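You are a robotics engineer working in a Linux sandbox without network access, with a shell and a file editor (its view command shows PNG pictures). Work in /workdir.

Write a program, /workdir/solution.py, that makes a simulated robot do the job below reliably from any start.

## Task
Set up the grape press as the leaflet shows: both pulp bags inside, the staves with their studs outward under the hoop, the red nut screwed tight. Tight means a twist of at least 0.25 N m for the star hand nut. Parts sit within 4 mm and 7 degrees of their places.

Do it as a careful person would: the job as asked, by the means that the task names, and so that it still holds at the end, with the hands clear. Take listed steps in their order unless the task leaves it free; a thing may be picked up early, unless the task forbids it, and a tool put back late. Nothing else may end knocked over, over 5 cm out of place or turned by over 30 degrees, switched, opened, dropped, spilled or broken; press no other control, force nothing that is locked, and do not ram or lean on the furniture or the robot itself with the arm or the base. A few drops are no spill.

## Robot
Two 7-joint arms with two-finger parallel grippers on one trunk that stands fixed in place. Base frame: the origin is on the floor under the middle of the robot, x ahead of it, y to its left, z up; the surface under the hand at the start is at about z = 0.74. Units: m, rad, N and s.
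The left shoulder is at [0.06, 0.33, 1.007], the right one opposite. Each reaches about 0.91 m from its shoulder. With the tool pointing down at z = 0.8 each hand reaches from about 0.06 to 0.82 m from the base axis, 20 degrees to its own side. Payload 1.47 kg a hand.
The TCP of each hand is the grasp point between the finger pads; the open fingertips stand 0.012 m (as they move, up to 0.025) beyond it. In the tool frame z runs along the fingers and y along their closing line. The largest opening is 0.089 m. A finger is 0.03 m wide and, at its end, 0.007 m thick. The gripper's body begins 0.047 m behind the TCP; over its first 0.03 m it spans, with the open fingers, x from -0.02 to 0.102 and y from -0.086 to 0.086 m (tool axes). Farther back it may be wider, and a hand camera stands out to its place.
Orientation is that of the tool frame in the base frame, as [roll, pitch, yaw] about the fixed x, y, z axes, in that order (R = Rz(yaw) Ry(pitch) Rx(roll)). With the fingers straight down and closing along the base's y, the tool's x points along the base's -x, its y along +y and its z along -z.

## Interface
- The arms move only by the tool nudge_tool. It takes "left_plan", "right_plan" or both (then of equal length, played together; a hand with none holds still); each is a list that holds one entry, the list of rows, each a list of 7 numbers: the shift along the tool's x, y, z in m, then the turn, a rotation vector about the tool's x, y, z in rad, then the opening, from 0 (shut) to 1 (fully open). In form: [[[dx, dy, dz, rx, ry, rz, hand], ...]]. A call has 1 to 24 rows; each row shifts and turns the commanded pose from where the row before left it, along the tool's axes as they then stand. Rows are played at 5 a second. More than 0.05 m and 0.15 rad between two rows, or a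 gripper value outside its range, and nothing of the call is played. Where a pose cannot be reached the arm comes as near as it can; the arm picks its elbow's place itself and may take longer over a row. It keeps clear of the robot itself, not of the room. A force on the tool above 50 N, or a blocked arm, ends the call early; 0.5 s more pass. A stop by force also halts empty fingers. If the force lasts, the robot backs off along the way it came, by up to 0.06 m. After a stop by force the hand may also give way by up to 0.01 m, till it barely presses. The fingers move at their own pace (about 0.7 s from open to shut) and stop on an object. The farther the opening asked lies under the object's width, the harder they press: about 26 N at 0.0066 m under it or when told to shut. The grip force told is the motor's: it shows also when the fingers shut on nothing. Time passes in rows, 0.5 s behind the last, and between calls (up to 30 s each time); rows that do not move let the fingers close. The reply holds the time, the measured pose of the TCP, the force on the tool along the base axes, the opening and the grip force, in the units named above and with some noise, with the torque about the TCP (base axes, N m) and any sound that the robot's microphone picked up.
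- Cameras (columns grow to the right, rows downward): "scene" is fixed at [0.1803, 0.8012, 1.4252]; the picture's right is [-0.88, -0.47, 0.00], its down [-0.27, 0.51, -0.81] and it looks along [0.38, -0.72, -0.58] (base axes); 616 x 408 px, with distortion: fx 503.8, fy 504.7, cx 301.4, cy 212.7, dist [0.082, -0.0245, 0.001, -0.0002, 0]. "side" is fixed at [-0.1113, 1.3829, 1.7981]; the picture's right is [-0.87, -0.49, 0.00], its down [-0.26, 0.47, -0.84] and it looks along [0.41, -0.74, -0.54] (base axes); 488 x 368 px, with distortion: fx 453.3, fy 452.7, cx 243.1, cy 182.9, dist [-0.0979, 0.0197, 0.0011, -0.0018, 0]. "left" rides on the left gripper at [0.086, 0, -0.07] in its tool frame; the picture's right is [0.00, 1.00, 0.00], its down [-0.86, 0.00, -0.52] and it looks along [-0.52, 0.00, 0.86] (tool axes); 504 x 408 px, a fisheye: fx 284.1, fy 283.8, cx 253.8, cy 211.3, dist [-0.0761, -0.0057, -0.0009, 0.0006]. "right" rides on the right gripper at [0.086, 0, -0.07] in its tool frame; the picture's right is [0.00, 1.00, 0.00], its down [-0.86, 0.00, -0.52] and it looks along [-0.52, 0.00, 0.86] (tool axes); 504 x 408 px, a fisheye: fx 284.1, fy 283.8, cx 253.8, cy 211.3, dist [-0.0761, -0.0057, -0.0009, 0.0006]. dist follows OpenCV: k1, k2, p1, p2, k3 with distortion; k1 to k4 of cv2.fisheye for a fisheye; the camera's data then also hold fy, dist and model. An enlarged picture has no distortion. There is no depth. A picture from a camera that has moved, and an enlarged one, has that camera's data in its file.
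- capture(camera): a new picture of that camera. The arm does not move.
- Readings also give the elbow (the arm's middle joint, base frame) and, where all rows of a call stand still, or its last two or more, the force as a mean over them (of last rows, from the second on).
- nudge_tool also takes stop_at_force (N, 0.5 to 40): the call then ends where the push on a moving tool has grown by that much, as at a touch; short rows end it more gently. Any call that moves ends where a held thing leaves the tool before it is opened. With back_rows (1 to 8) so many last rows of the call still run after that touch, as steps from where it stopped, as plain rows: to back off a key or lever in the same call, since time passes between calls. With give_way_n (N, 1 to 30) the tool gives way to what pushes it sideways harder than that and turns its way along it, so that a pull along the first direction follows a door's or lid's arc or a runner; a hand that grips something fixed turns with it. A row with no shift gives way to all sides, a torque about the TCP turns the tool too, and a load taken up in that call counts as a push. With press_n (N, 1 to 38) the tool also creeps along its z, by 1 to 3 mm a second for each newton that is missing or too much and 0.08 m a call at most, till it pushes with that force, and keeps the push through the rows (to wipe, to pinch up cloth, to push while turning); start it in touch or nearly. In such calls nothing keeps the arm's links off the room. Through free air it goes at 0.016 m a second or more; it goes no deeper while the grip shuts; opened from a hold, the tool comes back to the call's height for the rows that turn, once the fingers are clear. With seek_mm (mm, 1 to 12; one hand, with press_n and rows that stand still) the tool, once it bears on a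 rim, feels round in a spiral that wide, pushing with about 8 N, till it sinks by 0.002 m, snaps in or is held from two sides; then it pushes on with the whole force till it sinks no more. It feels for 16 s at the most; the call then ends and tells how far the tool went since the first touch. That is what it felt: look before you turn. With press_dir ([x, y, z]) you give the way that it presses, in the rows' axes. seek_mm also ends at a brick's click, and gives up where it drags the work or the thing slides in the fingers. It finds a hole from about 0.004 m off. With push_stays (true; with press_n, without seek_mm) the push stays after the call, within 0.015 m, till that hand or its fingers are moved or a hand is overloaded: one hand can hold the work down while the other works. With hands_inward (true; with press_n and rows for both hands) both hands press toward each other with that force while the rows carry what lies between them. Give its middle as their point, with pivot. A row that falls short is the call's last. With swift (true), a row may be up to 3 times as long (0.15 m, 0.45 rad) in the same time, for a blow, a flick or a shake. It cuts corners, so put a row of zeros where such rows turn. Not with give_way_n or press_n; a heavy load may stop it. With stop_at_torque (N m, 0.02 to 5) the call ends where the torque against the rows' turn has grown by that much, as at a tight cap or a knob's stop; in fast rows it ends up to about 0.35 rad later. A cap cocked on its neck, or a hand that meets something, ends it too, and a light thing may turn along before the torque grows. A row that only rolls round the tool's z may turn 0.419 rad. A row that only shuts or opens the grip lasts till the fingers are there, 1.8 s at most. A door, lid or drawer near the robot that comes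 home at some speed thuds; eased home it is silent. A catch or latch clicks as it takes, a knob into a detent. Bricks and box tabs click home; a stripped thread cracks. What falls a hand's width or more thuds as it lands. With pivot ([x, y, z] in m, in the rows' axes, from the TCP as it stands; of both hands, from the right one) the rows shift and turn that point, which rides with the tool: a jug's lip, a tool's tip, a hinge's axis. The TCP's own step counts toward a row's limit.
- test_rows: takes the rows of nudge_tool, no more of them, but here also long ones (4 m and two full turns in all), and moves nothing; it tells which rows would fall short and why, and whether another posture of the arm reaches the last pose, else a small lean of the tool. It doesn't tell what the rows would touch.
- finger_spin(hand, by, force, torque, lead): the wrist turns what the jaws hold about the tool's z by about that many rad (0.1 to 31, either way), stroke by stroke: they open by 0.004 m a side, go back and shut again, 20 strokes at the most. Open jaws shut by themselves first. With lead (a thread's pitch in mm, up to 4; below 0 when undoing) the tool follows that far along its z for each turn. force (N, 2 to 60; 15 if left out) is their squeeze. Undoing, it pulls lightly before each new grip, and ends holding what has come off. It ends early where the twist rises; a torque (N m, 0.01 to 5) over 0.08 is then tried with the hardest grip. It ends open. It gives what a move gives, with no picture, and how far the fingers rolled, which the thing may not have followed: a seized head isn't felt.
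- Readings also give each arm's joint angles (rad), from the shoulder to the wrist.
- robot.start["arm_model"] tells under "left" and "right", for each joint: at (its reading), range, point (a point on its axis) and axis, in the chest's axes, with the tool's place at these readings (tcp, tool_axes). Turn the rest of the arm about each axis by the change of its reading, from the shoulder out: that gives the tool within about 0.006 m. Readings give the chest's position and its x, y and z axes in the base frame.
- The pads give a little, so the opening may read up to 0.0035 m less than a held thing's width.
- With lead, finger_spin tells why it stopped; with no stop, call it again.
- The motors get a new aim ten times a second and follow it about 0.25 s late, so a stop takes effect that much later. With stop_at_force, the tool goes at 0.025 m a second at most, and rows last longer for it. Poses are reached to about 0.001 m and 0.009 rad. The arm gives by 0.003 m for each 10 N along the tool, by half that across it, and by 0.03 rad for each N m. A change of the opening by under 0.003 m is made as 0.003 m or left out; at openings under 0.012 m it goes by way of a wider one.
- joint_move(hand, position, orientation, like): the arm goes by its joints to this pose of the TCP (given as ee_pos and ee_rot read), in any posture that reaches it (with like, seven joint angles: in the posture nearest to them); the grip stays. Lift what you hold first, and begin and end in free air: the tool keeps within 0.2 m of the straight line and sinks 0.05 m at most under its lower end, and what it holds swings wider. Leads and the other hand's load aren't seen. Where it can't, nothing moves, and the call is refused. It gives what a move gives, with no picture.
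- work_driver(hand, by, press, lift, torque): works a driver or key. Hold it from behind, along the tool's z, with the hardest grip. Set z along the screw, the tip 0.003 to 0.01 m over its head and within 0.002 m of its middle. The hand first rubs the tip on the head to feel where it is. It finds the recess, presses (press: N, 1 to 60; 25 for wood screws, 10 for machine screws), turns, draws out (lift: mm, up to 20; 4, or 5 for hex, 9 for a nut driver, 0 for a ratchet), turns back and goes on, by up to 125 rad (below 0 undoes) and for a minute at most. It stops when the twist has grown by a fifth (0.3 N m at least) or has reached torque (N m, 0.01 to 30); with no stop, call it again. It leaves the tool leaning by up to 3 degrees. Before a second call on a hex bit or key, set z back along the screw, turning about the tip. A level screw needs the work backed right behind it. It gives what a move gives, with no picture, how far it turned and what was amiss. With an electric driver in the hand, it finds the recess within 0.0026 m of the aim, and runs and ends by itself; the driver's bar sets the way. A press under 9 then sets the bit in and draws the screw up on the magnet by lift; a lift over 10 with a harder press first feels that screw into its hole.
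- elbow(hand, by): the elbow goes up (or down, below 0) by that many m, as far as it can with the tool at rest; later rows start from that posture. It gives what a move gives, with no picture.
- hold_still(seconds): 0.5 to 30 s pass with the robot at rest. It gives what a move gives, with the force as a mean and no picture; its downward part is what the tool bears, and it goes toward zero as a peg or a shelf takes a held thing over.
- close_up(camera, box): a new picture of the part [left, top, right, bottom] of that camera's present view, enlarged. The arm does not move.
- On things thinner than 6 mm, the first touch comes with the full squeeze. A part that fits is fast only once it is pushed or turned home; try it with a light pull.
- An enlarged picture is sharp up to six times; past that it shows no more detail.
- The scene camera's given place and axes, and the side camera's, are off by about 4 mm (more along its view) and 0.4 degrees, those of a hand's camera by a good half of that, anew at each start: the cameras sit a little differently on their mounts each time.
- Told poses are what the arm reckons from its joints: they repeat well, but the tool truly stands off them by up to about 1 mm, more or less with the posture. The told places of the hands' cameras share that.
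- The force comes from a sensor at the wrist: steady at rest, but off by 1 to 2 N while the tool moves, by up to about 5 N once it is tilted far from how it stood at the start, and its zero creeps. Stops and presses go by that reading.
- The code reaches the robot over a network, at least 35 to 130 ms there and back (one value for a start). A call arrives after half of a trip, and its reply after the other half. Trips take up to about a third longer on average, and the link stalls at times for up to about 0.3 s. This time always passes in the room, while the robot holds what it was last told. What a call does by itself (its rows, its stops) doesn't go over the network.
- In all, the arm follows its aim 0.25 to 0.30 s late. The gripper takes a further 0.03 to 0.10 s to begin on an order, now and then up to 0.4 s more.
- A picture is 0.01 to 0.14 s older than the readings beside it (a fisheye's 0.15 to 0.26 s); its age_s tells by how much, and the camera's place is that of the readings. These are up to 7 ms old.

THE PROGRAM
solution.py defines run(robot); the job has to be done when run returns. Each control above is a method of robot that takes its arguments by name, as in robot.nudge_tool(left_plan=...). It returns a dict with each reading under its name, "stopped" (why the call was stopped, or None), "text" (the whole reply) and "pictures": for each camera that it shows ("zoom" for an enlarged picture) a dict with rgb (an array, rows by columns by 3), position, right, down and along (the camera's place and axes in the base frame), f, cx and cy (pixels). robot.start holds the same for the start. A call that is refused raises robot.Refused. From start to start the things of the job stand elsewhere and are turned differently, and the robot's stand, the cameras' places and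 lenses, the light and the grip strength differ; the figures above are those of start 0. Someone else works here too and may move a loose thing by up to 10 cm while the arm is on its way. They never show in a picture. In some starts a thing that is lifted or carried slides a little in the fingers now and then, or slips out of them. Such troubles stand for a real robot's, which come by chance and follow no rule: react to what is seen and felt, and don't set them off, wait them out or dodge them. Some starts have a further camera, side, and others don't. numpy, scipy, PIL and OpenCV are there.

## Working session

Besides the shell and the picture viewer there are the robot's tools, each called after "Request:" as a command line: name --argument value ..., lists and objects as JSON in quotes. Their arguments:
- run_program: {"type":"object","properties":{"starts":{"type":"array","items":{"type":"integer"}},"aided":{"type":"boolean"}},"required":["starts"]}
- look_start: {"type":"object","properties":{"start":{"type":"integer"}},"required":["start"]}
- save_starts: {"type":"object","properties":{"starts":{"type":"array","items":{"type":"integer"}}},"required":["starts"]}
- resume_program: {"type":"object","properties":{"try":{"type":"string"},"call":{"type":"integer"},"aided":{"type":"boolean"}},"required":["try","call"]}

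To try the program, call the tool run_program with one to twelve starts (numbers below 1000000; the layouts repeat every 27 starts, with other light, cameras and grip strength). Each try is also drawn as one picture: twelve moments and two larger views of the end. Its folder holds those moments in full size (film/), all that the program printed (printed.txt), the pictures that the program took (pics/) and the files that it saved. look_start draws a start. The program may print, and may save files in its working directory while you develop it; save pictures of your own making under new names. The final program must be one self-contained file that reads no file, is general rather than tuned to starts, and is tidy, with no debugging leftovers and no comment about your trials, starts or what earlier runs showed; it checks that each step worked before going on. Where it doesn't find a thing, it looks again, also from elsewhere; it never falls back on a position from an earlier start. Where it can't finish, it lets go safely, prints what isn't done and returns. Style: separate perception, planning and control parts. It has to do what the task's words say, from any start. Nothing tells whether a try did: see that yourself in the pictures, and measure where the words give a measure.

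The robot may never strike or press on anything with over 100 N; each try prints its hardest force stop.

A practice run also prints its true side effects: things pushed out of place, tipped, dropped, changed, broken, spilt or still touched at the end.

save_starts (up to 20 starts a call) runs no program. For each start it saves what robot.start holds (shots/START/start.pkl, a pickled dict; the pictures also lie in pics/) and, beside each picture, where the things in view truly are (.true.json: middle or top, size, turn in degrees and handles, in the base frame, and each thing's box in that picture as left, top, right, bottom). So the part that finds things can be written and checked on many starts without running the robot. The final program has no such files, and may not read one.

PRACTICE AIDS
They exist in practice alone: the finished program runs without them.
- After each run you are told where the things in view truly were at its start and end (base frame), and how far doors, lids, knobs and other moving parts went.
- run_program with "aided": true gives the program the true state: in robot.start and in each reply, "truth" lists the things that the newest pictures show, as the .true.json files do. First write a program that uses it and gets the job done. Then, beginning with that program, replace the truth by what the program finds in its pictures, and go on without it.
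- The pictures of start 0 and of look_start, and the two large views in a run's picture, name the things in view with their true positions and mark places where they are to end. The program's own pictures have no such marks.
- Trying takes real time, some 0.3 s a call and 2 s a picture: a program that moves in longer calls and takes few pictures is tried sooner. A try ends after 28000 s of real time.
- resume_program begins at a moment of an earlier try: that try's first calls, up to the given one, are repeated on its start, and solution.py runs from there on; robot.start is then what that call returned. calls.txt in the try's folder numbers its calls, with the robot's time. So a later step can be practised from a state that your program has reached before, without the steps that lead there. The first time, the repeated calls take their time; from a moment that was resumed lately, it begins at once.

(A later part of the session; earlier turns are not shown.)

```bash
cd /workdir && cat src/e_plan.py src/f_plan2.py
```

```text
# ======================================================================================
# Planning
# ======================================================================================

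HANDS = ("left", "right")
SIDE = {"left": 1, "right": -1}
SHOULDER = {hand: np.array([0.06, 0.33 * SIDE[hand], 1.007]) for hand in HANDS}
ARM_LENGTH, WRIST_OFFSET, WRIST_TO_TCP = 0.649, 0.076, 0.247
LEAST_SLACK = 0.006
MOST_TWIST = 150 * DEG
FULL_GAP = 0.089
CAMERA_ON_TOOL = np.array([0.086, 0.0, -0.07])
SIGHT_ANGLE = 25 * DEG  # a line of sight this far off the tool's z passes the fingers
CLEAR_Z = MAT_Z + SPINDLE_TOP + 0.022  # what is carried across stays above this


def slack(hand, tool):
    """How much farther the arm could stretch at this pose."""
    axis = tool[:3, 2]
    to_wrist = tool[:3, 3] - WRIST_TO_TCP * axis - SHOULDER[hand]
    along = to_wrist @ axis
    return ARM_LENGTH - np.hypot(along, norm(to_wrist - along * axis) - WRIST_OFFSET)


def outward(hand, position):
    return bearing(position - SHOULDER[hand])


def twist_of(hand, tool):
    """How far the camera's side is turned from pointing away from the shoulder: the last joint's angle."""
    return wrap(lean_and_heading(tool)[1] - outward(hand, tool[:3, 3]))


def reachable(hand, tool):
    return slack(hand, tool) >= LEAST_SLACK and abs(twist_of(hand, tool)) <= MOST_TWIST


def posture(hand, tool):
    """Joint angles near the elbow-up posture for this pose."""
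    mirror = -SIDE[hand]
    return [mirror * outward(hand, tool[:3, 3]), 0.0, 0.0, 1.7, 0.0, 1.2, -mirror * twist_of(hand, tool)]


def within_reach(hand, tool, wanted=0.012, about=None):
    """The pose, leant outward as far as the arm needs to reach it."""
    away = spin(z=outward(hand, tool[:3, 3]))[:3, 0]
    for _ in range(120):
        if slack(hand, tool) >= wanted:
            break
        tool = turned(tool, np.cross(away, UP) * 0.5 * DEG, about)
    return tool


def fingertip(gap):
    """How far the fingertips stand beyond the TCP at this gap."""
    return np.sqrt(0.055 ** 2 - (gap / 2 - 0.009) ** 2) - 0.030


def gripper_solids(gap):
    tip, inside = fingertip(gap), gap / 2
    finger = [box(pair(0.0155), (inside, inside + 0.007), (tip - 0.009, tip)),
              box(pair(0.0155), (inside, inside + 0.012), (tip - 0.038, tip - 0.009)),
              box(pair(0.0155), (inside, inside + 0.024), (tip - 0.070, tip - 0.038)),
              box(pair(0.009), (inside, inside + 0.041), (-0.085, tip - 0.055))]
    return finger + [part.at(spin(z=np.pi)) for part in finger] + [
        box(pair(0.024), pair(0.05), (-0.08, -0.047)), box(pair(0.033), pair(0.05), (-0.12, -0.08)),
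        box(pair(0.045), pair(0.05), (-0.25, -0.12)), box((-0.058, 0), pair(0.03), (-0.12, -0.076)),
        box((0.071, 0.112), pair(0.017), (-0.10, -0.061)), box((0, 0.08), pair(0.017), (-0.13, -0.085))]


GRIPPER_POINTS = {}


def gripper_points(gap):
    key = round(gap / 0.002)
    if key not in GRIPPER_POINTS:
        GRIPPER_POINTS[key] = np.vstack([s.surface(0.006 if s.half.max() < 0.02 else 0.012)
                                         for s in gripper_solids(key * 0.002)])
    return GRIPPER_POINTS[key]


def room(tool, gap, solids, back=(0.0,), direction=None):
    """How clear of the solids the gripper stays at this pose and so far back along a direction."""
    direction = -tool[:3, 2] if direction is None else direction
    points = place(tool, gripper_points(gap))
    return min(clearance(points + distance * direction, solids) for distance in back)


def route(hand, start, goal, hanging):
    """Three legs from pose to pose: up, across and down. `hanging` are the points, in the
    tool frame, that must pass over the press. Where the arm is too short, the tool leans."""
    def raised(tool):
        return moved(tool, max(CLEAR_Z - place(tool, hanging)[:, 2].min(), 0) * UP)

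    def leg(a, b):
        (lean_a, _), (lean_b, _) = lean_and_heading(a), lean_and_heading(b)
        twist_a, twist_b = twist_of(hand, a), twist_of(hand, b)
        count = int(max(norm(b[:3, 3] - a[:3, 3]) / 0.042, norm(turn_of(inverse(a) @ b)) / 0.13,
                        abs(twist_b - twist_a) / 0.125) + 0.98)
        poses = []
        for t in np.arange(1, count + 1) / max(count, 1):
            position = a[:3, 3] + t * (b[:3, 3] - a[:3, 3])
            level = tool_pose(position, outward(hand, position) + twist_a + t * (twist_b - twist_a))
            poses.append(within_reach(hand, turned(level, lean_a + t * (lean_b - lean_a)), wanted))
        return poses

    wanted = max(min(0.012, slack(hand, start), slack(hand, goal)) - 0.0005, 0.002)
    return [leg(start, raised(start)), leg(raised(start), raised(goal)), leg(raised(goal), goal)[:-1] + [goal]]


def nearer_hand(point):
    return min(HANDS, key=lambda hand: norm(point - SHOULDER[hand]))


def view_pose(hand, target, distance, solids, twist=0.0, pitch=SIGHT_ANGLE, sideways=0.0):
    """A tool pose from which the hand's camera looks at the target, clear of the solids."""
    heading = outward(hand, target)
    axes = turned(tool_pose((0, 0, 0), heading + twist, pitch), spin(z=heading)[:3, 0] * sideways)
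    sight = place(axes, [-np.sin(SIGHT_ANGLE), 0, np.cos(SIGHT_ANGLE)])
    for farther in np.arange(0, 0.2, 0.02):
        tool = moved(axes, target - (distance + farther) * sight - place(axes, CAMERA_ON_TOOL))
        tool = within_reach(hand, tool, 0.02, target)
        if room(tool, FULL_GAP, solids, (0, 0.04, 0.08), UP) > 0.018:
            break
    return tool


# ------------------------------------------------------------------------------- staves

STAVE_GAP = 0.028  # the opening with which the fingers come down on a stave
LOOK_SWING, LOOK_HEIGHT = 7 * DEG, 0.010


def stave_grasp(side, pitch):
    """The tool in the stave's frame: the pads on the top of its faces, the camera on one side."""
    tips = [0, side * 0.009 * np.sin(pitch), STAVE_HEIGHT - 0.013 + 0.008 * abs(np.sin(pitch))]
    return tool_pose(tips, side * np.pi / 2, pitch) @ shift(z=-fingertip(STAVE_THICKNESS))


def socket_entry(hand, socket, lean):
    """The stave at the mouth of its socket, its top leaning toward the shoulder by `lean`."""
    away = spin(z=outward(hand, socket[:3, 3]))[:3, 0]
    return turned(moved(socket, (PAN_HEIGHT - PAN_FLOOR) * UP), np.cross(away, UP) * lean)


def look_pose(entry, grasp):
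    """Above the socket, with the stave's foot swung outward, clear of its neighbours."""
    return turned(moved(entry @ grasp, LOOK_HEIGHT * UP), -entry[:3, 1] * LOOK_SWING)


def stave_ways(stave, socket):
    """Ways to take this stave to this socket that the arms reach, the best first:
    (cost, hand, grasp, lean in the socket)."""
    ways = []
    for hand, side, pitch in itertools.product(HANDS, (1, -1), np.array([0, 8, 16, 24, 30, -8, -16, -24]) * DEG):
        grasp = stave_grasp(side, pitch)
        if not reachable(hand, stave @ grasp):
            continue
        for lean in np.arange(0, 5.1, 1.0) * DEG:
            tool = socket_entry(hand, socket, lean) @ grasp
            if reachable(hand, tool):
                cost = ((pitch / (14 * DEG)) ** 2 + (lean / (1.7 * DEG)) ** 2 + (twist_of(hand, tool) / 2.5) ** 2
                        + 0.4 * (hand == "right") + max(0.012 - slack(hand, tool), 0) * 100)
                ways.append((cost, hand, grasp, lean))
                break
    return sorted(ways, key=lambda way: way[0])


def assign_staves(staves, sockets):
    """For each socket the stave that is easiest to bring there, all taken together."""
    costs = [[min([1e3] + [way[0] for way in stave_ways(stave.pose, socket)]) for stave in staves] for socket in sockets]
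    order = 0.001 * np.outer(np.arange(len(sockets)), np.arange(len(staves)))
    return dict(zip(*linear_sum_assignment(np.array(costs) - order)))



# -------------------------------------------------------------------------- loose parts

# `taking` is the tool in the part's frame as the fingers come, `holding` once they have shut.
Grasp = collections.namedtuple("Grasp", "cost width taking holding")
Way = collections.namedtuple("Way", "cost hand grasp goal")

APPROACH = 0.05
MOST_LEAN = 48 * DEG
SPARE_GAP = {"bag": 0.022, "hoop": 0.016, "plate": 0.018, "washer": 0.016, "nut": 0.016, "stave": 0.016}
RELEASE_GAP = 0.007
NUT_BETWEEN_WINGS = 0.041


def degrees(*values):
    return np.array(values) * DEG


def pinch(point, heading, pitch, width, cost=0.0, roll=0.0):
    """The grasp with the fingertips on either side of a point; the upright through it runs up the pads."""
    tips = tool_pose(point, heading, pitch)
    back = shift(0.008 * np.clip(pitch / (20 * DEG), -1, 1), 0, -fingertip(width))
    cost += (pitch / (30 * DEG)) ** 2 + (roll / (9 * DEG)) ** 2
    return Grasp(cost, width, tips @ shift(z=-0.01) @ spin(x=roll) @ shift(z=0.01) @ back, tips @ back)


def exact_grasps(kind):
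    """Grasps with which a part that stands level can be put into its place."""
    around, pitches = np.arange(24) * 15 * DEG, degrees(0, 8, -8, 16, -16, 24, -24)
    if kind == "bag":
        tools = [(tool_pose((0, side * (0.009 + 0.0155 * np.cos(lean)), 0.030), way * np.pi / 2, -lean * side * way)
                  @ shift(z=-fingertip(BAG_THICKNESS)), lean)
                 for side, way, lean in itertools.product((1, -1), (1, -1), degrees(10, 15, 20, 26, 32))]
        return [Grasp((lean / (15 * DEG)) ** 2, BAG_THICKNESS, tool, tool) for tool, lean in tools]
    if kind == "hoop":
        return [pinch((0, side * HANDLE_RADIUS, 0.017 + 0.008 * abs(np.sin(pitch))), heading, pitch, HANDLE_WIDTH)
                for side, heading, pitch in itertools.product((1, -1), (0, np.pi), pitches[:5])]
    if kind == "nut":
        return [pinch((0, 0, 0.008), heading, 0, NUT_BETWEEN_WINGS) for heading in degrees(45, 135, 225, 315)]
    low, width = {"plate": (0.022, 2 * HUB_RADIUS), "washer": (0.003, 2 * WASHER_RADIUS)}[kind]
    return [pinch((0, 0, low + 0.008 * abs(np.sin(pitch))), heading, pitch, width)
            for heading, pitch in itertools.product(around, pitches)]


def rough_grasps(kind):
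    """Grasps that will do to bring a part to a better spot; it may rock into line with the pads."""
    around, pitches = np.arange(24) * 15 * DEG, np.arange(-70, 71, 10) * DEG
    rolls = degrees(0, 6, -6, 12, -12, 18, -18, 24, -24)
    if kind == "hoop":
        return [pinch((0, side * HANDLE_RADIUS, 0.020), heading, pitch, HANDLE_WIDTH)
                for side, heading, pitch in itertools.product((1, -1), (0, np.pi), pitches[3:-3])]
    sides, lows, rolls = {
        "bag": ([(h, BAG_THICKNESS, 0) for h in degrees(90, -90)], (0.020, 0.030), rolls),
        "plate": ([(h, 2 * HUB_RADIUS, 0) for h in around], (0.024,), rolls[:1]),
        "washer": ([(h, 2 * WASHER_RADIUS, 0) for h in around], (0.003, 0.005), rolls[:3]),
        "nut": ([(h, NUT_BETWEEN_WINGS, 0) for h in degrees(45, 135, 225, 315)]
                + [(h, 2 * WING_RADIUS, 1) for h in degrees(0, 90, 180, 270)], (0.008, 0.013), rolls[:7]),
    }[kind]
    return [pinch((0, 0, low + 0.004 * abs(np.sin(pitch))), heading, pitch, width, cost + depth, roll)
            for (heading, width, cost), (depth, low), pitch, roll in itertools.product(sides, enumerate(lows), pitches, rolls)]


def strain(hand, tool):
    """How awkward a pose is for an arm; infinite where it is out of reach."""
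    lean = np.arccos(np.clip(-tool[2, 2], -1, 1))
    if lean > MOST_LEAN or not reachable(hand, tool):
        return np.inf
    return (twist_of(hand, tool) / 2.2) ** 2 + 60 * max(0.025 - slack(hand, tool), 0) + (lean / (30 * DEG)) ** 2


def open_gap(kind, grasp):
    return min(grasp.width + SPARE_GAP[kind], FULL_GAP - 0.002)


def can_take(part, grasp, solids):
    tool = part.pose @ grasp.taking
    return (room(tool, grasp.width, solids) > 0.0008
            and room(tool, open_gap(part.kind, grasp), solids + part.solids(), (0, 0.02, APPROACH)) > 0.0015
            and room(tool, grasp.width, solids, (0.03, 0.06, 0.1), UP) > 0.004)


def can_leave(goal, grasp, solids):
    return room(goal @ grasp.holding, grasp.width + 0.003, solids, (0, 0.02, 0.05), UP) > 0.0008


def plan_way(part, grasps, goals, solids):
    """The easiest way for one arm to take a part to one of the goals, given with their costs; or None."""
    takes = [(grasp.cost + strain(hand, part.pose @ grasp.taking), hand, grasp) for hand in HANDS for grasp in grasps]
    best = None
    for cost, hand, grasp in sorted(takes, key=lambda take: take[0]):
        limit = np.inf if best is None else best.cost - 0.3
        if cost >= limit:
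            break
        ends = [(cost + extra + strain(hand, goal @ grasp.holding), goal) for extra, goal in goals(hand, grasp)]
        ends = sorted((end for end in ends if end[0] < limit), key=lambda end: end[0])
        if ends and can_take(part, grasp, solids):
            best = next((Way(total, hand, grasp, goal) for total, goal in ends[:12] if can_leave(goal, grasp, solids)), best)
    return best


def seats(kind, press, taken):
    """The poses in which a part is where the leaflet shows it; the nut at the top of the thread."""
    if kind == "bag":
        return [pocket_pose(press, side) for side in (0, 1)
                if all(norm(pocket_pose(press, side)[:3, 3] - pose[:3, 3]) > 0.02 for pose in taken)]
    height = SPINDLE_TOP if kind == "nut" else seat_height(kind)
    return [press @ shift(z=height) @ spin(z=a) for a in np.arange(0, 360, 180 if kind == "hoop" else 30) * DEG]


def plan_exact(part, goals, solids):
    if tilt_of(part.pose) > 6 * DEG:
        return None
    return plan_way(part, exact_grasps(part.kind), lambda hand, grasp: [(0, goal) for goal in goals], solids)


def plan_staging(part, press, goals, solids):
    """A way to a free spot on the table before the board, from where the part can go to a goal."""
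    ahead = BOARD_X[0] - 0.035 - 0.6 * part.radius()
    spots = []
    for y in sorted(np.arange(-0.24, 0.25, 0.06), key=lambda y: abs(y + press[1, 3] / 2)):
        for yaw in np.arange(0, 360, 30) * DEG:
            there = Part(part.kind, press @ shift(ahead, y, -BOARD_THICKNESS) @ spin(z=yaw))
            if clearance(there.corners()[there.corners()[:, 2] > TABLE_Z + 0.005] + 0.012 * UP, solids) > 0.012:
                onward = plan_exact(there, goals, solids) if part.kind in ("bag", "hoop", "nut") else Way(0, *[None] * 3)
                spots += [(onward.cost, there.pose)] if onward else []
        if len(spots) >= 6:
            break

    def places(hand, grasp):
        """The spots, with the part tipped a little where that spares the tool a steep lean."""
        found = []
        for (cost, pose), tip in itertools.product(spots, degrees(0, 10, 20)):
            lean = lean_and_heading(pose @ grasp.holding)[0]
            if tip == 0 or (part.kind in ("washer", "nut") and norm(lean) > MOST_LEAN - 15 * DEG + tip):
                pose = turned(pose, -unit(lean) * tip)
                found.append((cost + tip * 10, moved(pose, (TABLE_Z - place(pose, CORNERS[part.kind])[:, 2].min()) * UP)))
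        return found

    return plan_way(part, rough_grasps(part.kind), places, solids)
```

```bash
cd /workdir && cat src/c_see.py
```

```text
# ======================================================================================
# Perception
# ======================================================================================

TABLE_TINT = np.array([0.20, -0.32])  # log(red / green) and log(blue / green) of the table top


class Camera:
    """A pinhole or fisheye lens at a pose; x is the picture's right, y its down."""

    def __init__(self, picture):
        u, _, vt = np.linalg.svd(np.array([picture[k] for k in ("right", "down", "along")], float).T)
        self.pose = shift(*picture["position"])
        self.pose[:3, :3] = u @ vt
        self.focal = np.array([picture["f"], picture.get("fy", picture["f"])])
        self.centre = np.array([picture["cx"], picture["cy"]])
        self.fisheye = picture["dist"] if picture.get("model") == "fisheye" else None
        self.size = np.array(picture["rgb"].shape[1::-1])

    def at(self, pose):
        other = copy.copy(self)
        other.pose = pose
        return other

    def stretch(self, angle):
        return 1 + sum(k * angle ** (2 * i + 2) for i, k in enumerate(self.fisheye))

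    def project(self, points):
        local = (np.asarray(points, float) - self.pose[:3, 3]) @ self.pose[:3, :3]
        if self.fisheye is None:
            return local[..., :2] / np.maximum(local[..., 2:], 1e-6) * self.focal + self.centre
        angle = np.minimum(np.arctan2(norm(local[..., :2], axis=-1, keepdims=True), local[..., 2:]), 1.6)
        return unit(local[..., :2]) * angle * self.stretch(angle) * self.focal + self.centre

    def rays(self, pixels):
        flat = (np.asarray(pixels, float) - self.centre) / self.focal
        radius = norm(flat, axis=-1, keepdims=True)
        angle = np.arctan(radius)
        if self.fisheye is not None:
            for _ in range(15):
                angle = radius / self.stretch(angle)
        return np.concatenate([unit(flat) * np.sin(angle), np.cos(angle)], -1) @ self.pose[:3, :3].T

    def on_level(self, pixels, z):
        rays = self.rays(pixels)
        return self.pose[:3, 3] + rays * (z - self.pose[2, 3]) / np.minimum(rays[..., 2:], -1e-3)

    def shows(self, pixels, border=4):
        return ((pixels > border) & (pixels < self.size - 1 - border)).all(-1)


class View(Camera):
    """A picture with its camera, corrected for how the camera sits and for its colour cast."""

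    def __init__(self, picture, mount_error=np.eye(4), cast=(0.0, 0.0)):
        super().__init__(picture)
        self.pose = self.pose @ mount_error
        gains = np.exp([-cast[0], 0, -cast[1]]).astype(np.float32)
        self.rgb = cv2.GaussianBlur(picture["rgb"].astype(np.float32), (0, 0), 0.9) * gains
        self.burnt = (picture["rgb"][..., 0] > 246) & (picture["rgb"][..., 2] > 0.93 * picture["rgb"][..., 1])
        logs = np.log(self.rgb + 2)
        self.warm, self.cool = logs[..., 0] - logs[..., 1], logs[..., 2] - logs[..., 1]

    def mask(self, kind):
        warm, cool, lit = self.warm, self.cool, self.rgb.max(-1) > 14
        if kind == "nut" and self.fisheye is None:
            found = (warm > 0.25) & (warm + cool > 0.24)
        elif kind in ("pan", "nut"):
            found = (warm > 0.50) & (warm + cool > 0.27)
        elif kind == "washer":
            found = cool + 0.45 * warm < -0.46
        elif kind == "bag":
            found = (warm + cool > 0.13) & (warm > 0.05) & (warm < 0.62) & (cool > 0.35 * warm - 0.24)
            found |= self.burnt
        elif kind == "plate":
            found = (warm > 0.27) & (warm < 0.62) & (warm + cool < 0.30) & (cool + 0.45 * warm > -0.46)
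        elif kind == "mat":
            found = (warm < -0.08) & (cool > 0.0)
        else:
            found = (warm > 0.08) & (warm < 0.62) & (warm + cool < 0.13)
        return found & lit

    def sample(self, image, points):
        """The image's values at the points, zero where the picture does not show them."""
        pixels = self.project(points)
        return map_coordinates(image.astype(np.float32), [pixels[..., 1], pixels[..., 0]], order=1)


def colour_cast(view):
    """How far the table top's colour, the commonest warm one in a wide view, is from its usual one."""
    tints = np.stack([view.warm, view.cool], -1)[view.rgb[..., 1] > 50]
    tint = TABLE_TINT
    for reach in (0.22, 0.12, 0.08):
        near = tints[norm(tints - tint, axis=1) < reach]
        tint = np.median(near, 0) if len(near) > 500 else tint
    return tint - TABLE_TINT


def level_grid(frame, xs, ys, z, step):
    x, y = np.meshgrid(np.arange(*xs, step), np.arange(*ys, step), indexing="ij")
    return place(frame, np.stack([x, y, np.full_like(x, z)], -1))


def ring_mean(image, inner, outer):
    """The mean over a ring round each pixel."""
    span = np.arange(-int(outer), int(outer) + 1)
    radius = np.hypot(*np.meshgrid(span, span))
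    kernel = ((radius >= inner) & (radius <= outer)).astype(np.float32)
    return cv2.filter2D(image, -1, kernel / kernel.sum(), borderType=cv2.BORDER_CONSTANT)


def unhidden(camera, points, solids, margin=0.001, skip=0.004):
    """Which points the camera sees past the solids."""
    toward = unit(camera.pose[:3, 3] - points)
    steps = np.arange(skip, 0.13, 0.003)
    samples = points[:, None] + toward[:, None] * steps[:, None]
    free = np.ones(len(points), bool)
    for solid in solids:
        free[free] = solid.distance(samples[free]).min(1) > margin
    return free


# ---------------------------------------------------------------------------- outlines

OUTLINE_DIRECTIONS = circle(1.0, 0.0, 120)[:, :2]


def covered(view, solids):
    """The pixels in which the solids stand."""
    cover = np.zeros(view.size[::-1], np.uint8)
    for solid in solids:
        pixels = np.clip(view.project(solid.surface(max(solid.half.max() / 4, 0.004))), -5000, 5000)
        cv2.fillConvexPoly(cover, cv2.convexHull(pixels.round().astype(np.int32)), 1)
    return cover > 0


def blobs(view, kind, ignored=(), least_area=12):
    """The pixel outlines of all patches of a kind's colour, the largest first, but for those on some solids."""
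    size = 3 if view.fisheye is not None and kind in ("washer", "nut") else 5
    mask = cv2.medianBlur((view.mask(kind) & ~covered(view, ignored)).astype(np.uint8), size)
    mask = cv2.morphologyEx(mask, cv2.MORPH_CLOSE, np.ones((size, size), np.uint8))
    found = cv2.findContours(mask, cv2.RETR_EXTERNAL, cv2.CHAIN_APPROX_NONE)[0]
    found = sorted((c for c in found if cv2.contourArea(c) >= least_area), key=cv2.contourArea, reverse=True)
    return [c[:, 0].astype(np.float32) for c in found]


def free_rays(view, outline, hiding=(), count=120):
    """Lines of sight to points of an outline, but for those at the picture's border or behind some solids."""
    hidden = cv2.dilate(covered(view, hiding).astype(np.uint8), np.ones((9, 9), np.uint8))
    outline = outline[view.shows(outline, 2) & (hidden[tuple(outline[:, ::-1].astype(int).T)] == 0)]
    return view.rays(outline[::len(outline) // count + 1])


def fit_outline(sightings, pieces, pose, spread, rounds=30):
    """Fits a body, made of convex pieces, to lines of sight that graze it, given with their views.

    `spread` tells how far the pose may be off, along and about the body's own axes.
    Gives the pose and the mean misfit in m.
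    """
    middle = (np.vstack(pieces).min(0) + np.vstack(pieces).max(0)) / 2
    spread, planes = np.maximum(spread, 1e-7), []
    for view, rays in sightings:
        eye = turned(view.pose, swing(view.pose[:3, 2], unit(place(pose, middle) - view.pose[:3, 3])))
        local = rays @ eye[:3, :3]
        planes.append((inverse(eye), local[:, :2] / local[:, 2:] @ OUTLINE_DIRECTIONS.T,
                       norm(place(pose, middle) - eye[:3, 3])))

    def posed(values):
        return pose @ shift(*middle) @ offset(values * spread) @ shift(*-middle)

    def misfit(values):
        body, gaps = posed(values), []
        for to_eye, seen, distance in planes:
            corners = [place(to_eye @ body, piece) for piece in pieces]
            extents = [(c[:, :2] / np.maximum(c[:, 2:], 0.01) @ OUTLINE_DIRECTIONS.T).max(0) for c in corners]
            gaps.append(distance * np.min([(seen - extent).max(1) for extent in extents], 0))
        return np.concatenate(gaps)

    values = np.zeros(6)
    for scale in (0.004, 0.0006):
        values = least_squares(lambda x: np.append(misfit(x) / scale, 0.0005 * x / scale), values, loss="cauchy",
                               max_nfev=rounds // 2, ftol=1e-3, diff_step=None).x
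    return posed(values), np.minimum(np.abs(misfit(values)), 0.004).mean()


# ------------------------------------------------------------------------------- edges
# An edge is a row of six numbers: a point and the edge's direction there. Seen from
# the camera, the side on which the chosen colour measure is higher lies to its right.

def line_edges(start, end, count, inset=0.12):
    start, end = np.array(start, float), np.array(end, float)
    points = start + (end - start) * np.linspace(inset, 1 - inset, count)[:, None]
    return np.hstack([points, np.tile(unit(end - start), (count, 1))])


def circle_edges(radius, z, count, higher_inside):
    points = circle(radius, z, count)
    return np.hstack([points, unit(np.cross(UP, points)) * (-1 if higher_inside else 1)])


def box_edges(view, pose, solid, spacings, rounding=0.001):
    """The outline that a box of a body shows in a view, the box on its higher side."""
    eye = place(inverse(pose @ solid.pose), view.pose[:3, 3])
    core, edges = solid.half - rounding, []
    for along, (a, b) in enumerate(((1, 2), (0, 2), (0, 1))):
        for sign_a, sign_b in itertools.product((1, -1), repeat=2):
            if (sign_a * eye[a] > core[a]) == (sign_b * eye[b] > core[b]):
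                continue
            middle, direction = np.zeros(3), np.eye(3)[along]
            middle[[a, b]] = sign_a * core[a], sign_b * core[b]
            outward = unit(np.cross(direction, eye - middle))
            if outward @ middle < 0:
                outward, direction = -outward, -direction
            middle = middle + rounding * outward
            edges.append(line_edges(middle + direction * core[along], middle - direction * core[along],
                                    int(2 * core[along] / spacings[along]), 0.06))
    return place_edges(solid.pose, np.vstack(edges))


def place_edges(pose, edges):
    return np.hstack([place(pose, edges[:, :3]), edges[:, 3:] @ pose[:3, :3].T])


def trace_edges(camera, image, edges, reach):
    """Looks across each edge for the steepest step: a rise in a grey image, any change in a coloured one."""
    pixels = camera.project(edges[:, :3])
    along = unit(camera.project(edges[:, :3] + 1e-4 * edges[:, 3:]) - pixels)
    across = np.stack([-along[:, 1], along[:, 0]], 1)
    steps = np.arange(-reach - 1, reach + 1.01, 0.5)
    spots = (pixels[:, None, None] + across[:, None, None] * steps[:, None, None]
             + along[:, None, None] * np.array([-2.0, 0.0, 2.0])[:, None])
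    layers = np.moveaxis(np.atleast_3d(image), 2, 0)
    profile = np.array([map_coordinates(layer, [spots[..., 1], spots[..., 0]], order=1, mode="nearest").mean(-1)
                        for layer in layers])
    slope = profile[..., 2:] - profile[..., :-2]
    slope = slope[0] if image.ndim == 2 else norm(slope, axis=0)
    best = np.clip(slope.argmax(1), 1, slope.shape[1] - 2)
    before, peak, after = (slope[np.arange(len(edges)), best + k] for k in (-1, 0, 1))
    found = steps[1:-1][best] + 0.25 * np.clip((before - after) / np.minimum(before - 2 * peak + after, -1e-6), -2, 2)
    good = (peak > 1.5) & (peak >= before) & (peak >= after) & camera.shows(pixels)
    return pixels + across * found[:, None], across, good


def fit_edges(predict, images, spread, reaches, start=None):
    """Finds the numbers for which predicted edges lie on those in the images.

    predict(numbers) gives a camera and its edges for each image; `spread` tells how far
    from zero each number is expected. Gives the numbers and the share of edges that fit.
    """
    spread = np.array(spread, float)
    numbers = np.zeros(len(spread)) if start is None else np.array(start, float)
    for reach in reaches:
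        traced = [trace_edges(camera, image, edges, reach) for (camera, edges), image in zip(predict(numbers), images)]

        def gaps(values):
            return np.concatenate([((camera.project(edges[:, :3]) - found) * across).sum(1)[good]
                                   for (camera, edges), (found, across, good) in zip(predict(values), traced)])

        gap = gaps(numbers)
        slopes = np.stack([(gaps(numbers + 1e-6 * e) - gap) / 1e-6 for e in np.eye(len(numbers))], 1)
        prior, step = 2.0 / spread ** 2, np.zeros(len(numbers))
        for _ in range(8):
            weights = 1 / (1 + ((gap + slopes @ step) / max(0.6, reach / 3)) ** 2)
            step = -np.linalg.solve(slopes.T @ (slopes * weights[:, None]) + np.diag(prior),
                                    slopes.T @ (weights * gap) + prior * numbers)
        numbers = numbers + step
    shown = sum(camera.shows(camera.project(edges[:, :3])).sum() for camera, edges in predict(numbers))
    return numbers, (np.abs(gap + slopes @ step) < 1.2).sum() / max(shown, 10)


def fit_pose(views, images, edges, pose, spread, reaches):
    """Fits a body's pose to its edges (a set for each view, in the body's frame)."""
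    numbers, share = fit_edges(lambda x: [(v, place_edges(pose @ offset(x), e)) for v, e in zip(views, edges)],
                               images, np.maximum(spread, 1e-7), reaches)
    return pose @ offset(numbers), share


def reaches_for(view, point, doubt):
    """Search widths in pixels that narrow down from a doubt given in m."""
    widest = max(doubt * view.focal[0] / norm(point - view.pose[:3, 3]), 3.0)
    return np.maximum(widest * np.array([1.0, 0.7, 0.45, 0.25, 0.0, 0.0]), 2.5)


# ------------------------------------------------------------------------------ the pan

def pan_edges():
    """The sockets' mouths, the outside of their ring and the rim; the tops are the brighter red."""
    inner, outer, half = SOCKET_RADIUS - SOCKET_HALF_DEPTH, SOCKET_RADIUS + SOCKET_HALF_DEPTH, SOCKET_HALF_WIDTH
    mouth = [[inner, -half, PAN_HEIGHT], [outer, -half, PAN_HEIGHT], [outer, half, PAN_HEIGHT], [inner, half, PAN_HEIGHT]]
    socket = np.vstack([line_edges(mouth[k - 1], mouth[k], 8 if k % 2 == 0 else 4, 0.2) for k in range(4)]
                       + [line_edges([RING_OUTSIDE, half, PAN_HEIGHT], [RING_OUTSIDE, -half, PAN_HEIGHT], 6)])
    return np.vstack([place_edges(spin(z=k * 30 * DEG), socket) for k in range(12)]
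                     + [circle_edges(PAN_RADIUS, PAN_HEIGHT, 120, True), circle_edges(PAN_RIM_INSIDE, PAN_HEIGHT, 120, False)])


PAN_EDGES = pan_edges()


def find_press(views):
    """The press frame, roughly: the red disc that the blue mat surrounds, turned as the mat is."""
    step, best = 0.004, (0.0, None)
    grid = level_grid(np.eye(4), (0.25, 1.05), (-0.75, 0.75), MAT_Z, step)
    mat = np.zeros(grid.shape[:2], np.float32)
    for view in views:
        blue = view.sample(view.mask("mat"), grid)
        red = view.sample(view.mask("pan"), grid + 0.7 * PAN_HEIGHT * UP)
        score = ring_mean(red, 0, PAN_RADIUS / step) * np.minimum(2 * ring_mean(blue, 0.10 / step, 0.125 / step), 1)
        peak = np.unravel_index(score.argmax(), score.shape)
        best = max(best, (score[peak], grid[peak]), key=lambda found: found[0])
        mat = np.maximum(mat, blue)
    if best[0] < 0.5:
        return None
    mat = cv2.morphologyEx((mat > 0.5).astype(np.uint8), cv2.MORPH_OPEN, np.ones((3, 3), np.uint8))
    points = grid[mat > 0][:, :2]
    points = points[(np.abs(points - best[1][:2]) < (0.23, 0.44)).all(1)]
    return shift(*best[1]) @ spin(z=wrap(cv2.minAreaRect(points.astype(np.float32))[2] * DEG, np.pi / 2))


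def calibrate(views, press):
    """From close views of the bare pan: the press frame, and how the camera sits off its told place."""
    sightings = [(view, free_rays(view, outline)) for view in views for outline in blobs(view, "pan")[:1]]
    if not sightings:
        return press, np.eye(4), 0.0
    press, _ = fit_outline(sightings, PIECES["pan"], press, [0.02, 0.02, 0, 0, 0, 0])

    def predict(x):
        edges = place_edges(press @ shift(*x[:3]) @ spin(z=x[3]), PAN_EDGES)
        return [(view.at(view.pose @ offset(x[4:])), edges) for view in views]

    spread = [0.005, 0.005, 0.00005, 0.02] + [0.002] * 3 + [0.004] * 3
    images = [view.rgb[..., 0] for view in views]
    numbers, share = fit_edges(predict, images, spread, (12, 10, 8, 6, 4, 3, 2.5, 2.5))
    return press @ shift(*numbers[:2]) @ spin(z=numbers[3]), offset(numbers[4:]), share
```

```bash
cd /workdir && cat src/d_see2.py src/d_see2b.py src/d_see3.py; cat dev/harness.py mk.sh build.sh dev/lib.py dev/t8.py dev/m_b.py
```

```text
# ------------------------------------------------------------------------------- staves

def woodiness(view):
    """High on bare wood, low on the red pan."""
    return view.rgb[..., 1] - 0.45 * view.rgb[..., 0]


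def stave_outline_edges(view, pose, low, high):
    """The edges of a stave, between two heights on it, that stand out against what lies behind."""
    edges = box_edges(view, pose, SOLIDS["stave"][0], (0.0008, 0.0008, 0.002))
    return edges[(edges[:, 2] >= low) & (edges[:, 2] <= high)]


def find_rack_stave(view, pose, solids):
    """Refines where a stave stands, by its outline against the mat; None if it is not there."""
    edges = stave_outline_edges(view, pose, RACK_HEIGHT + 0.02, 1.0)
    edges = edges[unhidden(view, place(pose, edges[:, :3]), solids)]
    pose, share = fit_pose([view], [view.rgb[..., 0] - view.rgb[..., 2]], [edges], pose,
                           [0.002, 0.002, 0, 0, 0, 0.01], reaches_for(view, pose[:3, 3], 0.003))
    print("   rack share", round(share, 2), len(edges))  # dbg
    return pose if share > 0.4 else None


def see_held_stave(view, pose, solids):
    """Where the stave in the hand is, by the outline of its lower half; and how well that fits."""
    edges = stave_outline_edges(view, pose, -1.0, 0.05)
    edges = edges[unhidden(view, place(pose, edges[:, :3]), solids)]
    edges = np.vstack([edges] + 2 * [edges[edges[:, 2] < 0.002]])
    return fit_pose([view], [woodiness(view)], [edges], pose, [0.002, 0.004, 0.0003, 0.004, 0.01, 0.004],
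                    reaches_for(view, pose[:3, 3], 0.005))


def see_pan(view, press, solids):
    """The press frame as this one view shows it; and how well that fits."""
    edges = PAN_EDGES[view.shows(view.project(place(press, PAN_EDGES[:, :3])))]
    edges = edges[unhidden(view, place(press, edges[:, :3]), solids, 0.002)]
    return fit_pose([view], [view.rgb[..., 0]], [edges], press, [0.001, 0.001, 0, 0, 0, 0.002],
                    reaches_for(view, press[:3, 3], 0.0016))



# ----------------------------------------------------------------------------- the hoop

def find_hoop(views, press, ignored):
    """The hoop's pose, roughly: a thin dark ring, turned as the two brown spots beside it are."""
    step, bottom = 0.002, MAT_Z + HOOP_ON_BARS
    grid = level_grid(press, (-0.42, 0.34), (-0.62, 0.62), HOOP_ON_BARS + HOOP_BAND / 2, step)
    score = 0
    for view in views:
        bright = view.sample(view.rgb.max(-1), grid) + 1
        around = cv2.morphologyEx(bright, cv2.MORPH_CLOSE, np.ones((7, 7), np.uint8))
        line = np.minimum(1 - bright / around, 0.3) * view.sample((view.warm < 0.2) & ~covered(view, ignored), grid) * (bright > 2)
        score = np.maximum(score, ring_mean(line.astype(np.float32), HOOP_RADIUS / step - 1, HOOP_RADIUS / step + 1))
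    if score.max() < 0.07:
        return None
    centre = grid[np.unravel_index(score.argmax(), score.shape)] * (1, 1, 0) + bottom * UP
    poses = [shift(*centre) @ spin(z=angle) for angle in np.arange(-90, 90, 2) * DEG]
    spots = np.array([place(pose, [[0, s * HANDLE_RADIUS, z] for s in (1, -1) for z in (0.02, 0.03, HANDLE_TOP)]) for pose in poses])
    brown = sum(view.sample((view.warm > 0.0) & (view.cool > -0.3), spots) for view in views).reshape(len(poses), 2, 3).sum(2)
    brown = np.sqrt(brown).sum(1)
    return poses[sum(np.roll(brown, k) for k in range(-2, 3)).argmax()]


def band_edges(view, pose):
    """The inner and the outer outline of the hoop's band, the band on the higher side."""
    eye, edges = place(inverse(pose), view.pose[:3, 3]), []
    for side in (1, -1):
        ring = circle_edges(HOOP_RADIUS + side * HOOP_THICKNESS / 2, 0, 90, side > 0)
        wall_shows = side * ((eye - ring[:, :3]) * ring[:, :3]).sum(1) > 0
        ring[~wall_shows, 2] = HOOP_BAND
        edges.append(ring[np.abs(ring[:, 0]) > 0.01])
    return np.vstack(edges)


def fit_hoop(views, pose, spread, hiding=(), doubt=0.005):
    """The hoop's pose, from a near guess; and the misfit."""
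    hiding = list(hiding)
    edges = [band_edges(view, pose) for view in views]
    edges += [np.vstack([box_edges(view, pose, handle, [0.002] * 3) for handle in HANDLES]) for view in views]
    edges = [e[unhidden(view, place(pose, e[:, :3]), hiding)] for view, e in zip(2 * views, edges)]
    images = [-40 * np.log(view.rgb.max(-1) + 5) for view in views] + [view.rgb for view in views]
    pose, share = fit_pose(2 * views, images, edges, pose, spread, reaches_for(views[0], pose[:3, 3], doubt))
    return pose, 0.002 * (1 - share)


# -------------------------------------------------------------------------- loose parts

APPARENT_AREA = {"bag": 0.0035, "plate": 0.0085, "washer": 0.00065, "nut": 0.0011}


def spot(views, kind, press, ignored):
    """Where wide views show patches of a kind's colour and size, the likeliest first."""
    found = []
    for view in views:
        for outline in blobs(view, kind, ignored):
            point = view.on_level(outline.mean(0), MAT_Z + CORNERS[kind][:, 2].max() / 2)
            sight = point - view.pose[:3, 3]
            area = cv2.contourArea(outline) * (norm(sight) / view.focal[0]) ** 2
            doubt = abs(np.log(area / APPARENT_AREA[kind])) + 1 + unit(sight)[2]
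            x, y, _ = place(inverse(press), point)
            if doubt < 1.0 and -0.42 < x < 0.34 and abs(y) < 0.62:
                found.append((doubt, point))
    points = []
    for _, point in sorted(found, key=lambda one: one[0]):
        if all(norm(point - other) > 0.04 for other in points):
            points.append(point)
    return points


def attitudes(kind):
    """Ways in which a part may lie, to start a fit from."""
    turns = [spin(z=a) for a in np.arange(4) * np.pi / 2]
    if kind == "bag":
        eighths = [spin(z=a) for a in np.arange(8) * np.pi / 4]
        return eighths + [turn @ spin(y=tip) for turn in eighths[:4] for tip in (np.pi / 2, -np.pi / 2)]
    tilts = [np.eye(4)] + [turn @ spin(y=40 * DEG) @ inverse(turn) for turn in turns]
    return {"plate": tilts[:1] + [turn @ spin(y=8 * DEG) for turn in turns], "washer": tilts, "nut": [t @ spin(z=a) for t in tilts for a in (0, np.pi / 4)]}[kind]


def sight_part(view, part, ignored, hiding=()):
    """Lines of sight round the patch of the part's colour that is nearest to where it is expected."""
    expected = tuple(view.project(part.middle()))
    scale = norm(part.middle() - view.pose[:3, 3]) / view.focal[0]
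    outlines = blobs(view, part.kind, ignored, 0.15 * APPARENT_AREA[part.kind] / scale ** 2)
    if not outlines:
        return None
    rays = free_rays(view, max(outlines, key=lambda o: cv2.pointPolygonTest(o, expected, True)), hiding)
    return rays if len(rays) > 20 else None


def meeting_point(sightings):
    """The point nearest to the middle lines of sight."""
    across = [np.eye(3) - np.outer(*2 * [unit(rays.max(0) + rays.min(0))]) for _, rays in sightings]
    return np.linalg.solve(sum(across), sum(a @ view.pose[:3, 3] for a, (view, _) in zip(across, sightings)))


RIMS = {"washer": [(WASHER_RADIUS, WASHER_HEIGHT), (HOLE_RADIUS, WASHER_HEIGHT)],
        "plate": [(PLATE_RADIUS, PLATE_DISC), (HOLE_RADIUS, PLATE_HEIGHT)]}


def rim_edges(view, kind, pose):
    """The upper rim and the hole of a round part, and as much of its lower rim as the view shows."""
    radius, eye = RIMS[kind][0][0], place(inverse(pose), view.pose[:3, 3])
    lower = circle_edges(radius, 0.002 * (kind == "plate"), 40, True)
    lower = lower[((eye - lower[:, :3]) * lower[:, :3]).sum(1) > 0.15 * radius * norm(eye)]
    return np.vstack([circle_edges(*rim, 50, True) for rim in RIMS[kind]] + [lower])


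def refit(sightings, kind, pose, spread, hiding=()):
    """A part's pose, from a near guess; and the misfit. Shiny round parts are told by their edges."""
    views = [view for view, _ in sightings]
    if kind == "hoop":
        return fit_hoop(views, pose, spread, hiding)
    if kind not in RIMS:
        return fit_outline(sightings, PIECES[kind], pose, spread)
    hiding = list(hiding) + Part(kind, pose).solids()[1:]
    edges = [rim_edges(view, kind, pose) for view in views]
    edges = [e[unhidden(view, place(pose, e[:, :3]), hiding)] for view, e in zip(views, edges)]
    pose, share = fit_pose(views, [view.rgb for view in views], edges, pose, np.multiply(spread, [1, 1, 1, 1, 1, 0]),
                           reaches_for(views[0], pose[:3, 3], 0.0025 if kind == "washer" else 0.005))
    return pose, 0.002 * (1 - share)


def fit_part(sightings, kind):
    """A loose part's pose from two close views; and the misfit."""
    middle, height, spread = meeting_point(sightings), CORNERS[kind][:, 2].max(), [0.02] * 3 + [0.6] * 3
    thinned = [(view, rays[::3]) for view, rays in sightings]
    starts = [shift(*middle) @ attitude @ shift(z=-height / 2) for attitude in attitudes(kind)]
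    shapes = [PIECES[kind]] + (kind == "washer") * [[circle(WASHER_RADIUS, WASHER_HEIGHT)]]
    first = spread[:3] + [0] * 3 if kind == "plate" else spread
    fits = sorted((fit_outline(thinned, shape, start, first, 14) for start in starts for shape in shapes), key=lambda fit: fit[1])
    poses = [pose if pose[2, 2] > 0 or kind == "nut" else pose @ shift(z=height) @ spin(x=np.pi) for pose, _ in fits]
    pose, misfit = min((refit(sightings, kind, pose, spread) for pose in poses[:10 if kind in RIMS else 2]),
                       key=lambda fit: fit[1])
    if tilt_of(pose) < 3.5 * DEG:
        pose = turned(pose, swing(pose[:3, 2], UP), place(pose, height * UP))
        pose, misfit = refit(sightings, kind, pose, [0.02, 0.02, 0.02, 0, 0, 0.6])
    return pose, misfit


WORST_MISFIT = {"bag": 0.0016, "hoop": 0.0012, "plate": 0.0011, "washer": 0.0013, "nut": 0.0009}


def recognise(views, part, press, ignored):
    """A loose part's pose from two close views of where it is expected; None if they don't show it."""
    if part.kind == "hoop":
        pose = find_hoop(views, press, ignored)
        if pose is None:
            return None
        pose, misfit = fit_hoop(views, pose, [0.005] * 3 + [0.05] * 3)
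        if tilt_of(pose) < 1.5 * DEG:
            pose = levelled(pose)
    else:
        sightings = [(view, sight_part(view, part, ignored)) for view in views]
        if any(rays is None for _, rays in sightings):
            return None
        pose, misfit = fit_part(sightings, part.kind)
    print("   recognise", part.kind, pose[:3, 3].round(4), "yaw", round(bearing(pose[:, 0]) / DEG, 1), "tilt", round(tilt_of(pose) / DEG, 1), "mis", round(misfit * 1000, 2))  # dbg
    return pose if misfit < WORST_MISFIT[part.kind] else None


def look_again(view, part, spread, ignored, hiding):
    """A part's pose from one more view; None if it is not about where it is believed to be."""
    rays = None
    if part.kind in ("bag", "nut"):
        rays = sight_part(view, part, ignored, hiding)
        if rays is None:
            return None
    pose, misfit = refit([(view, rays)], part.kind, part.pose, spread, hiding)
    print("   again", part.kind, ((inverse(part.pose) @ pose)[:3, 3] * 1000).round(1), (turn_of(inverse(part.pose) @ pose) / DEG).round(1), "mis", round(misfit * 1000, 2))  # dbg
    return pose if misfit < WORST_MISFIT[part.kind] else None


import pickle, time, traceback
np.set_printoptions(suppress=True, linewidth=200)
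class Rec:
    def __init__(s, robot):
        s.r = robot; s.start = robot.start; s.Refused = robot.Refused; s.count = 0; s.logs = []; s.real = {}
    def __getattr__(s, name):
        if name.startswith('__'): raise AttributeError(name)
        def f(**k):
            t = time.time(); out = getattr(s.r, name)(**k); s.count += 1
            s.real[name] = s.real.get(name, 0) + time.time() - t
            s.logs.append((s.count, name, k, {a: b for a, b in out.items() if a != 'pictures'})); return out
        return f
def checkpoint(job, tag):
    r, rd = job.link.robot, job.link.readings
    job.link.robot = None; job.link.readings = {a: b for a, b in rd.items() if a != 'pictures'}
    def plain(o):
        return o
    with open(f'state_{r.count}.pkl', 'wb') as f: Pick(f).dump((r.count, job))
    job.link.robot, job.link.readings = r, rd
    print(f'== checkpoint {tag} call {r.count} t {rd["time_s"]}')
class Pick(pickle.Pickler):
    def reducer_override(s, o):
        if isinstance(o, type) and globals().get(o.__name__) is o and o.__name__ in OURS: return (str.upper, ('@' + o.__name__,))
        if type(o).__name__ in OURS: return (dict, (), None, None, iter([('__cls__', type(o).__name__), ('vars', vars(o))]))
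        return NotImplemented
OURS = ('Job', 'Link', 'Arm', 'Part', 'Solid', 'Camera', 'View')
def revive(o, memo):
    if id(o) in memo: return memo[id(o)]
    if isinstance(o, dict) and '__cls__' in o:
        n = object.__new__(globals()[o['__cls__']]); memo[id(o)] = n
        for k, v in o['vars'].items(): setattr(n, k, revive(v, memo))
        return n
    if isinstance(o, dict): return {k: revive(v, memo) for k, v in o.items()}
    if isinstance(o, list): return [revive(v, memo) for v in o]
    if isinstance(o, tuple): return tuple(revive(v, memo) for v in o)
    return o
def restore(path, rec):
    count, raw = pickle.load(open(path, 'rb')); job = revive(raw, {})
    if rec is not None: job.link.robot = rec; job.link.readings = rec.start; rec.count = count
    return job
def run(robot):
    rec = Rec(robot); t = time.time()
    try: main(rec)
    except Exception: traceback.print_exc(file=__import__('sys').stdout)
    print('real', round(time.time() - t), {k: round(v) for k, v in rec.real.items()})
    pickle.dump(rec.logs, open('log.pkl', 'wb'))
#!/bin/bash
cd /workdir; cat dev/harness.py "$1" > /tmp/main.py; ./build.sh /tmp/main.py
#!/bin/bash
# usage: build.sh main.py [final]
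cd /workdir
cat src/[a-y]_*.py "$1" > solution.py
if [ "$2" = final ]; then sed -i '/# dbg$/d' solution.py; fi
python3 -m py_compile solution.py && python3 -m pyflakes solution.py 2>/dev/null
import sys,glob,os; sys.path.insert(0,'/workdir/dev')
from data import *
for f in sorted(glob.glob('/workdir/src/[a-y]_*.py'))+['/workdir/dev/harness.py']: exec(compile(open(f).read(),f,'exec'))
def dots(view,pts,col=(0,255,0),im=None,sc=1):
    if im is None: im=cv2.resize(np.ascontiguousarray(view.rgb[...,::-1].clip(0,255).astype(np.uint8)),None,fx=sc,fy=sc,interpolation=cv2.INTER_CUBIC)
    for u in view.project(np.asarray(pts)[:,:3]):
        if abs(u).max()<3000: cv2.circle(im,(int(((u[0]+.5)*sc-.5)*16),int(((u[1]+.5)*sc-.5)*16)),14,col,-1,cv2.LINE_AA,4)
    return im
def sheet(ims,cols,out='/workdir/v/a.png',size=None):
    if size: ims=[cv2.resize(i,None,fx=size/max(i.shape[:2]),fy=size/max(i.shape[:2]),interpolation=cv2.INTER_AREA) for i in ims]
    H=max(i.shape[0] for i in ims);W=max(i.shape[1] for i in ims); M=np.zeros((-(-len(ims)//cols)*H,cols*W,3),np.uint8)
    for k,x in enumerate(ims): M[k//cols*H:k//cols*H+x.shape[0],k%cols*W:k%cols*W+x.shape[1]]=x
    cv2.imwrite(out,M)
def logs(run): return {n:(name,k,o) for n,name,k,o in pickle.load(open(f'/workdir/runs/{run}/log.pkl','rb'))}
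def state(run,n): return restore(f'/workdir/runs/{run}/state_{n}.pkl',None)
def zooms(run,what='close_up'):
    ns=[n for n,v in logs(run).items() if v[0]==what]
    fs=sorted(glob.glob(f'/workdir/runs/{run}/pics/*_zoom.png')) if what=='close_up' else sorted(f for f in glob.glob(f'/workdir/runs/{run}/pics/*.png') if f.endswith(('left.png','right.png')) and '/000_' not in f)
    return dict(zip(ns,fs[-len(ns):]))
def viewof(run,n,J,L=None):
    L=L or logs(run); a=J.arms[L[n][1]['camera']]; return View(pic(zooms(run,L[n][0])[n]),a.mount_error,a.cast)
from t6 import *
import io,contextlib
def desc(w,part):
    if w is None: return 'NONE'
    t=part.pose@w.grasp.taking; g=w.goal@w.grasp.holding
    return f"{w.hand} c{w.cost:.1f} w{w.grasp.width:.3f} lean{np.arccos(-t[2,2])/DEG:.0f} roll{norm(turn_of(inverse(w.grasp.taking)@w.grasp.holding))/DEG:.0f} sl{slack(w.hand,t):.3f}->lean{np.arccos(-g[2,2])/DEG:.0f} sl{slack(w.hand,g):.3f} tw{twist_of(w.hand,g)/DEG:.0f}"
def bags_of(l):
    out=[]
    for t in truth(l)['things']:
        if 'bag' in t['name']: out.append((Part('bag',shift(*t['centre'])@spin(z=(t['yaw']+90)*DEG)@shift(z=-.0275)),t['tilt']))
    return out
def press_of(l):
    t=[t for t in truth(l)['things'] if 'pan' in t['name']][0]; return shift(t['centre'][0]+.0103,t['centre'][1],MAT_Z)
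def fixed(press): return [s.at(press) for v in FIXTURES.values() for s in v]
if __name__=='__main__':
  for l in range(27):
    press=press_of(l); rack=[s for x in RACK_X for y in RACK_Y for s in Part('stave',press@shift(x,y,0)@spin(z=np.pi)).solids()]
    B=bags_of(l); r=[]
    for i,(b,tilt) in enumerate(B):
        if tilt>45: r.append('tipped'); continue
        S=fixed(press)+rack+B[1-i][0].solids(); G=seats('bag',press,[]); t=time.time()
        for g in G:
            w=plan_exact(b,[g],S) if not tilt else None
            if w: r.append('E '+desc(w,b)[:30])
            else: r.append('S '+desc(plan_staging(b,press,[g],S),b)[:40])
    print(l,round(time.time()-t,1),' | '.join(r).replace('w0.040 ',''))
def main(robot):
    job = Job(robot); job.survey(); checkpoint(job, 'survey')
    ign = [s.at(job.press) for s in FIXTURES['leaflet'] + [cylinder(PAN_RADIUS + .025, 0, PAN_HEIGHT)]]
    found = []
    for kind, n in (('bag', 2), ('plate', 1), ('washer', 1), ('nut', 1)):
        found += [(kind, p) for p in spot(job.wide, kind, job.press, ign)[:n]]
    found.append(('hoop', place(job.press, [-0.035, -0.24, 0.02])))
    found.sort(key=lambda f: nearer_hand(f[1]))
    out = []
    for kind, p in found:
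        arm = job.use(nearer_hand(p)); ns = []
        r = norm(CORNERS[kind][:, :2], axis=1).max()
        for side in (-18, 18):
            arm.travel(view_pose(arm.name, p, 0.27, job.solids(), sideways=side * DEG), rest=True)
            arm.zoom(p[None], r + 0.025); ns.append(robot.count)
        out.append((kind, p, ns))
    job.found = out; checkpoint(job, 'looked')
```

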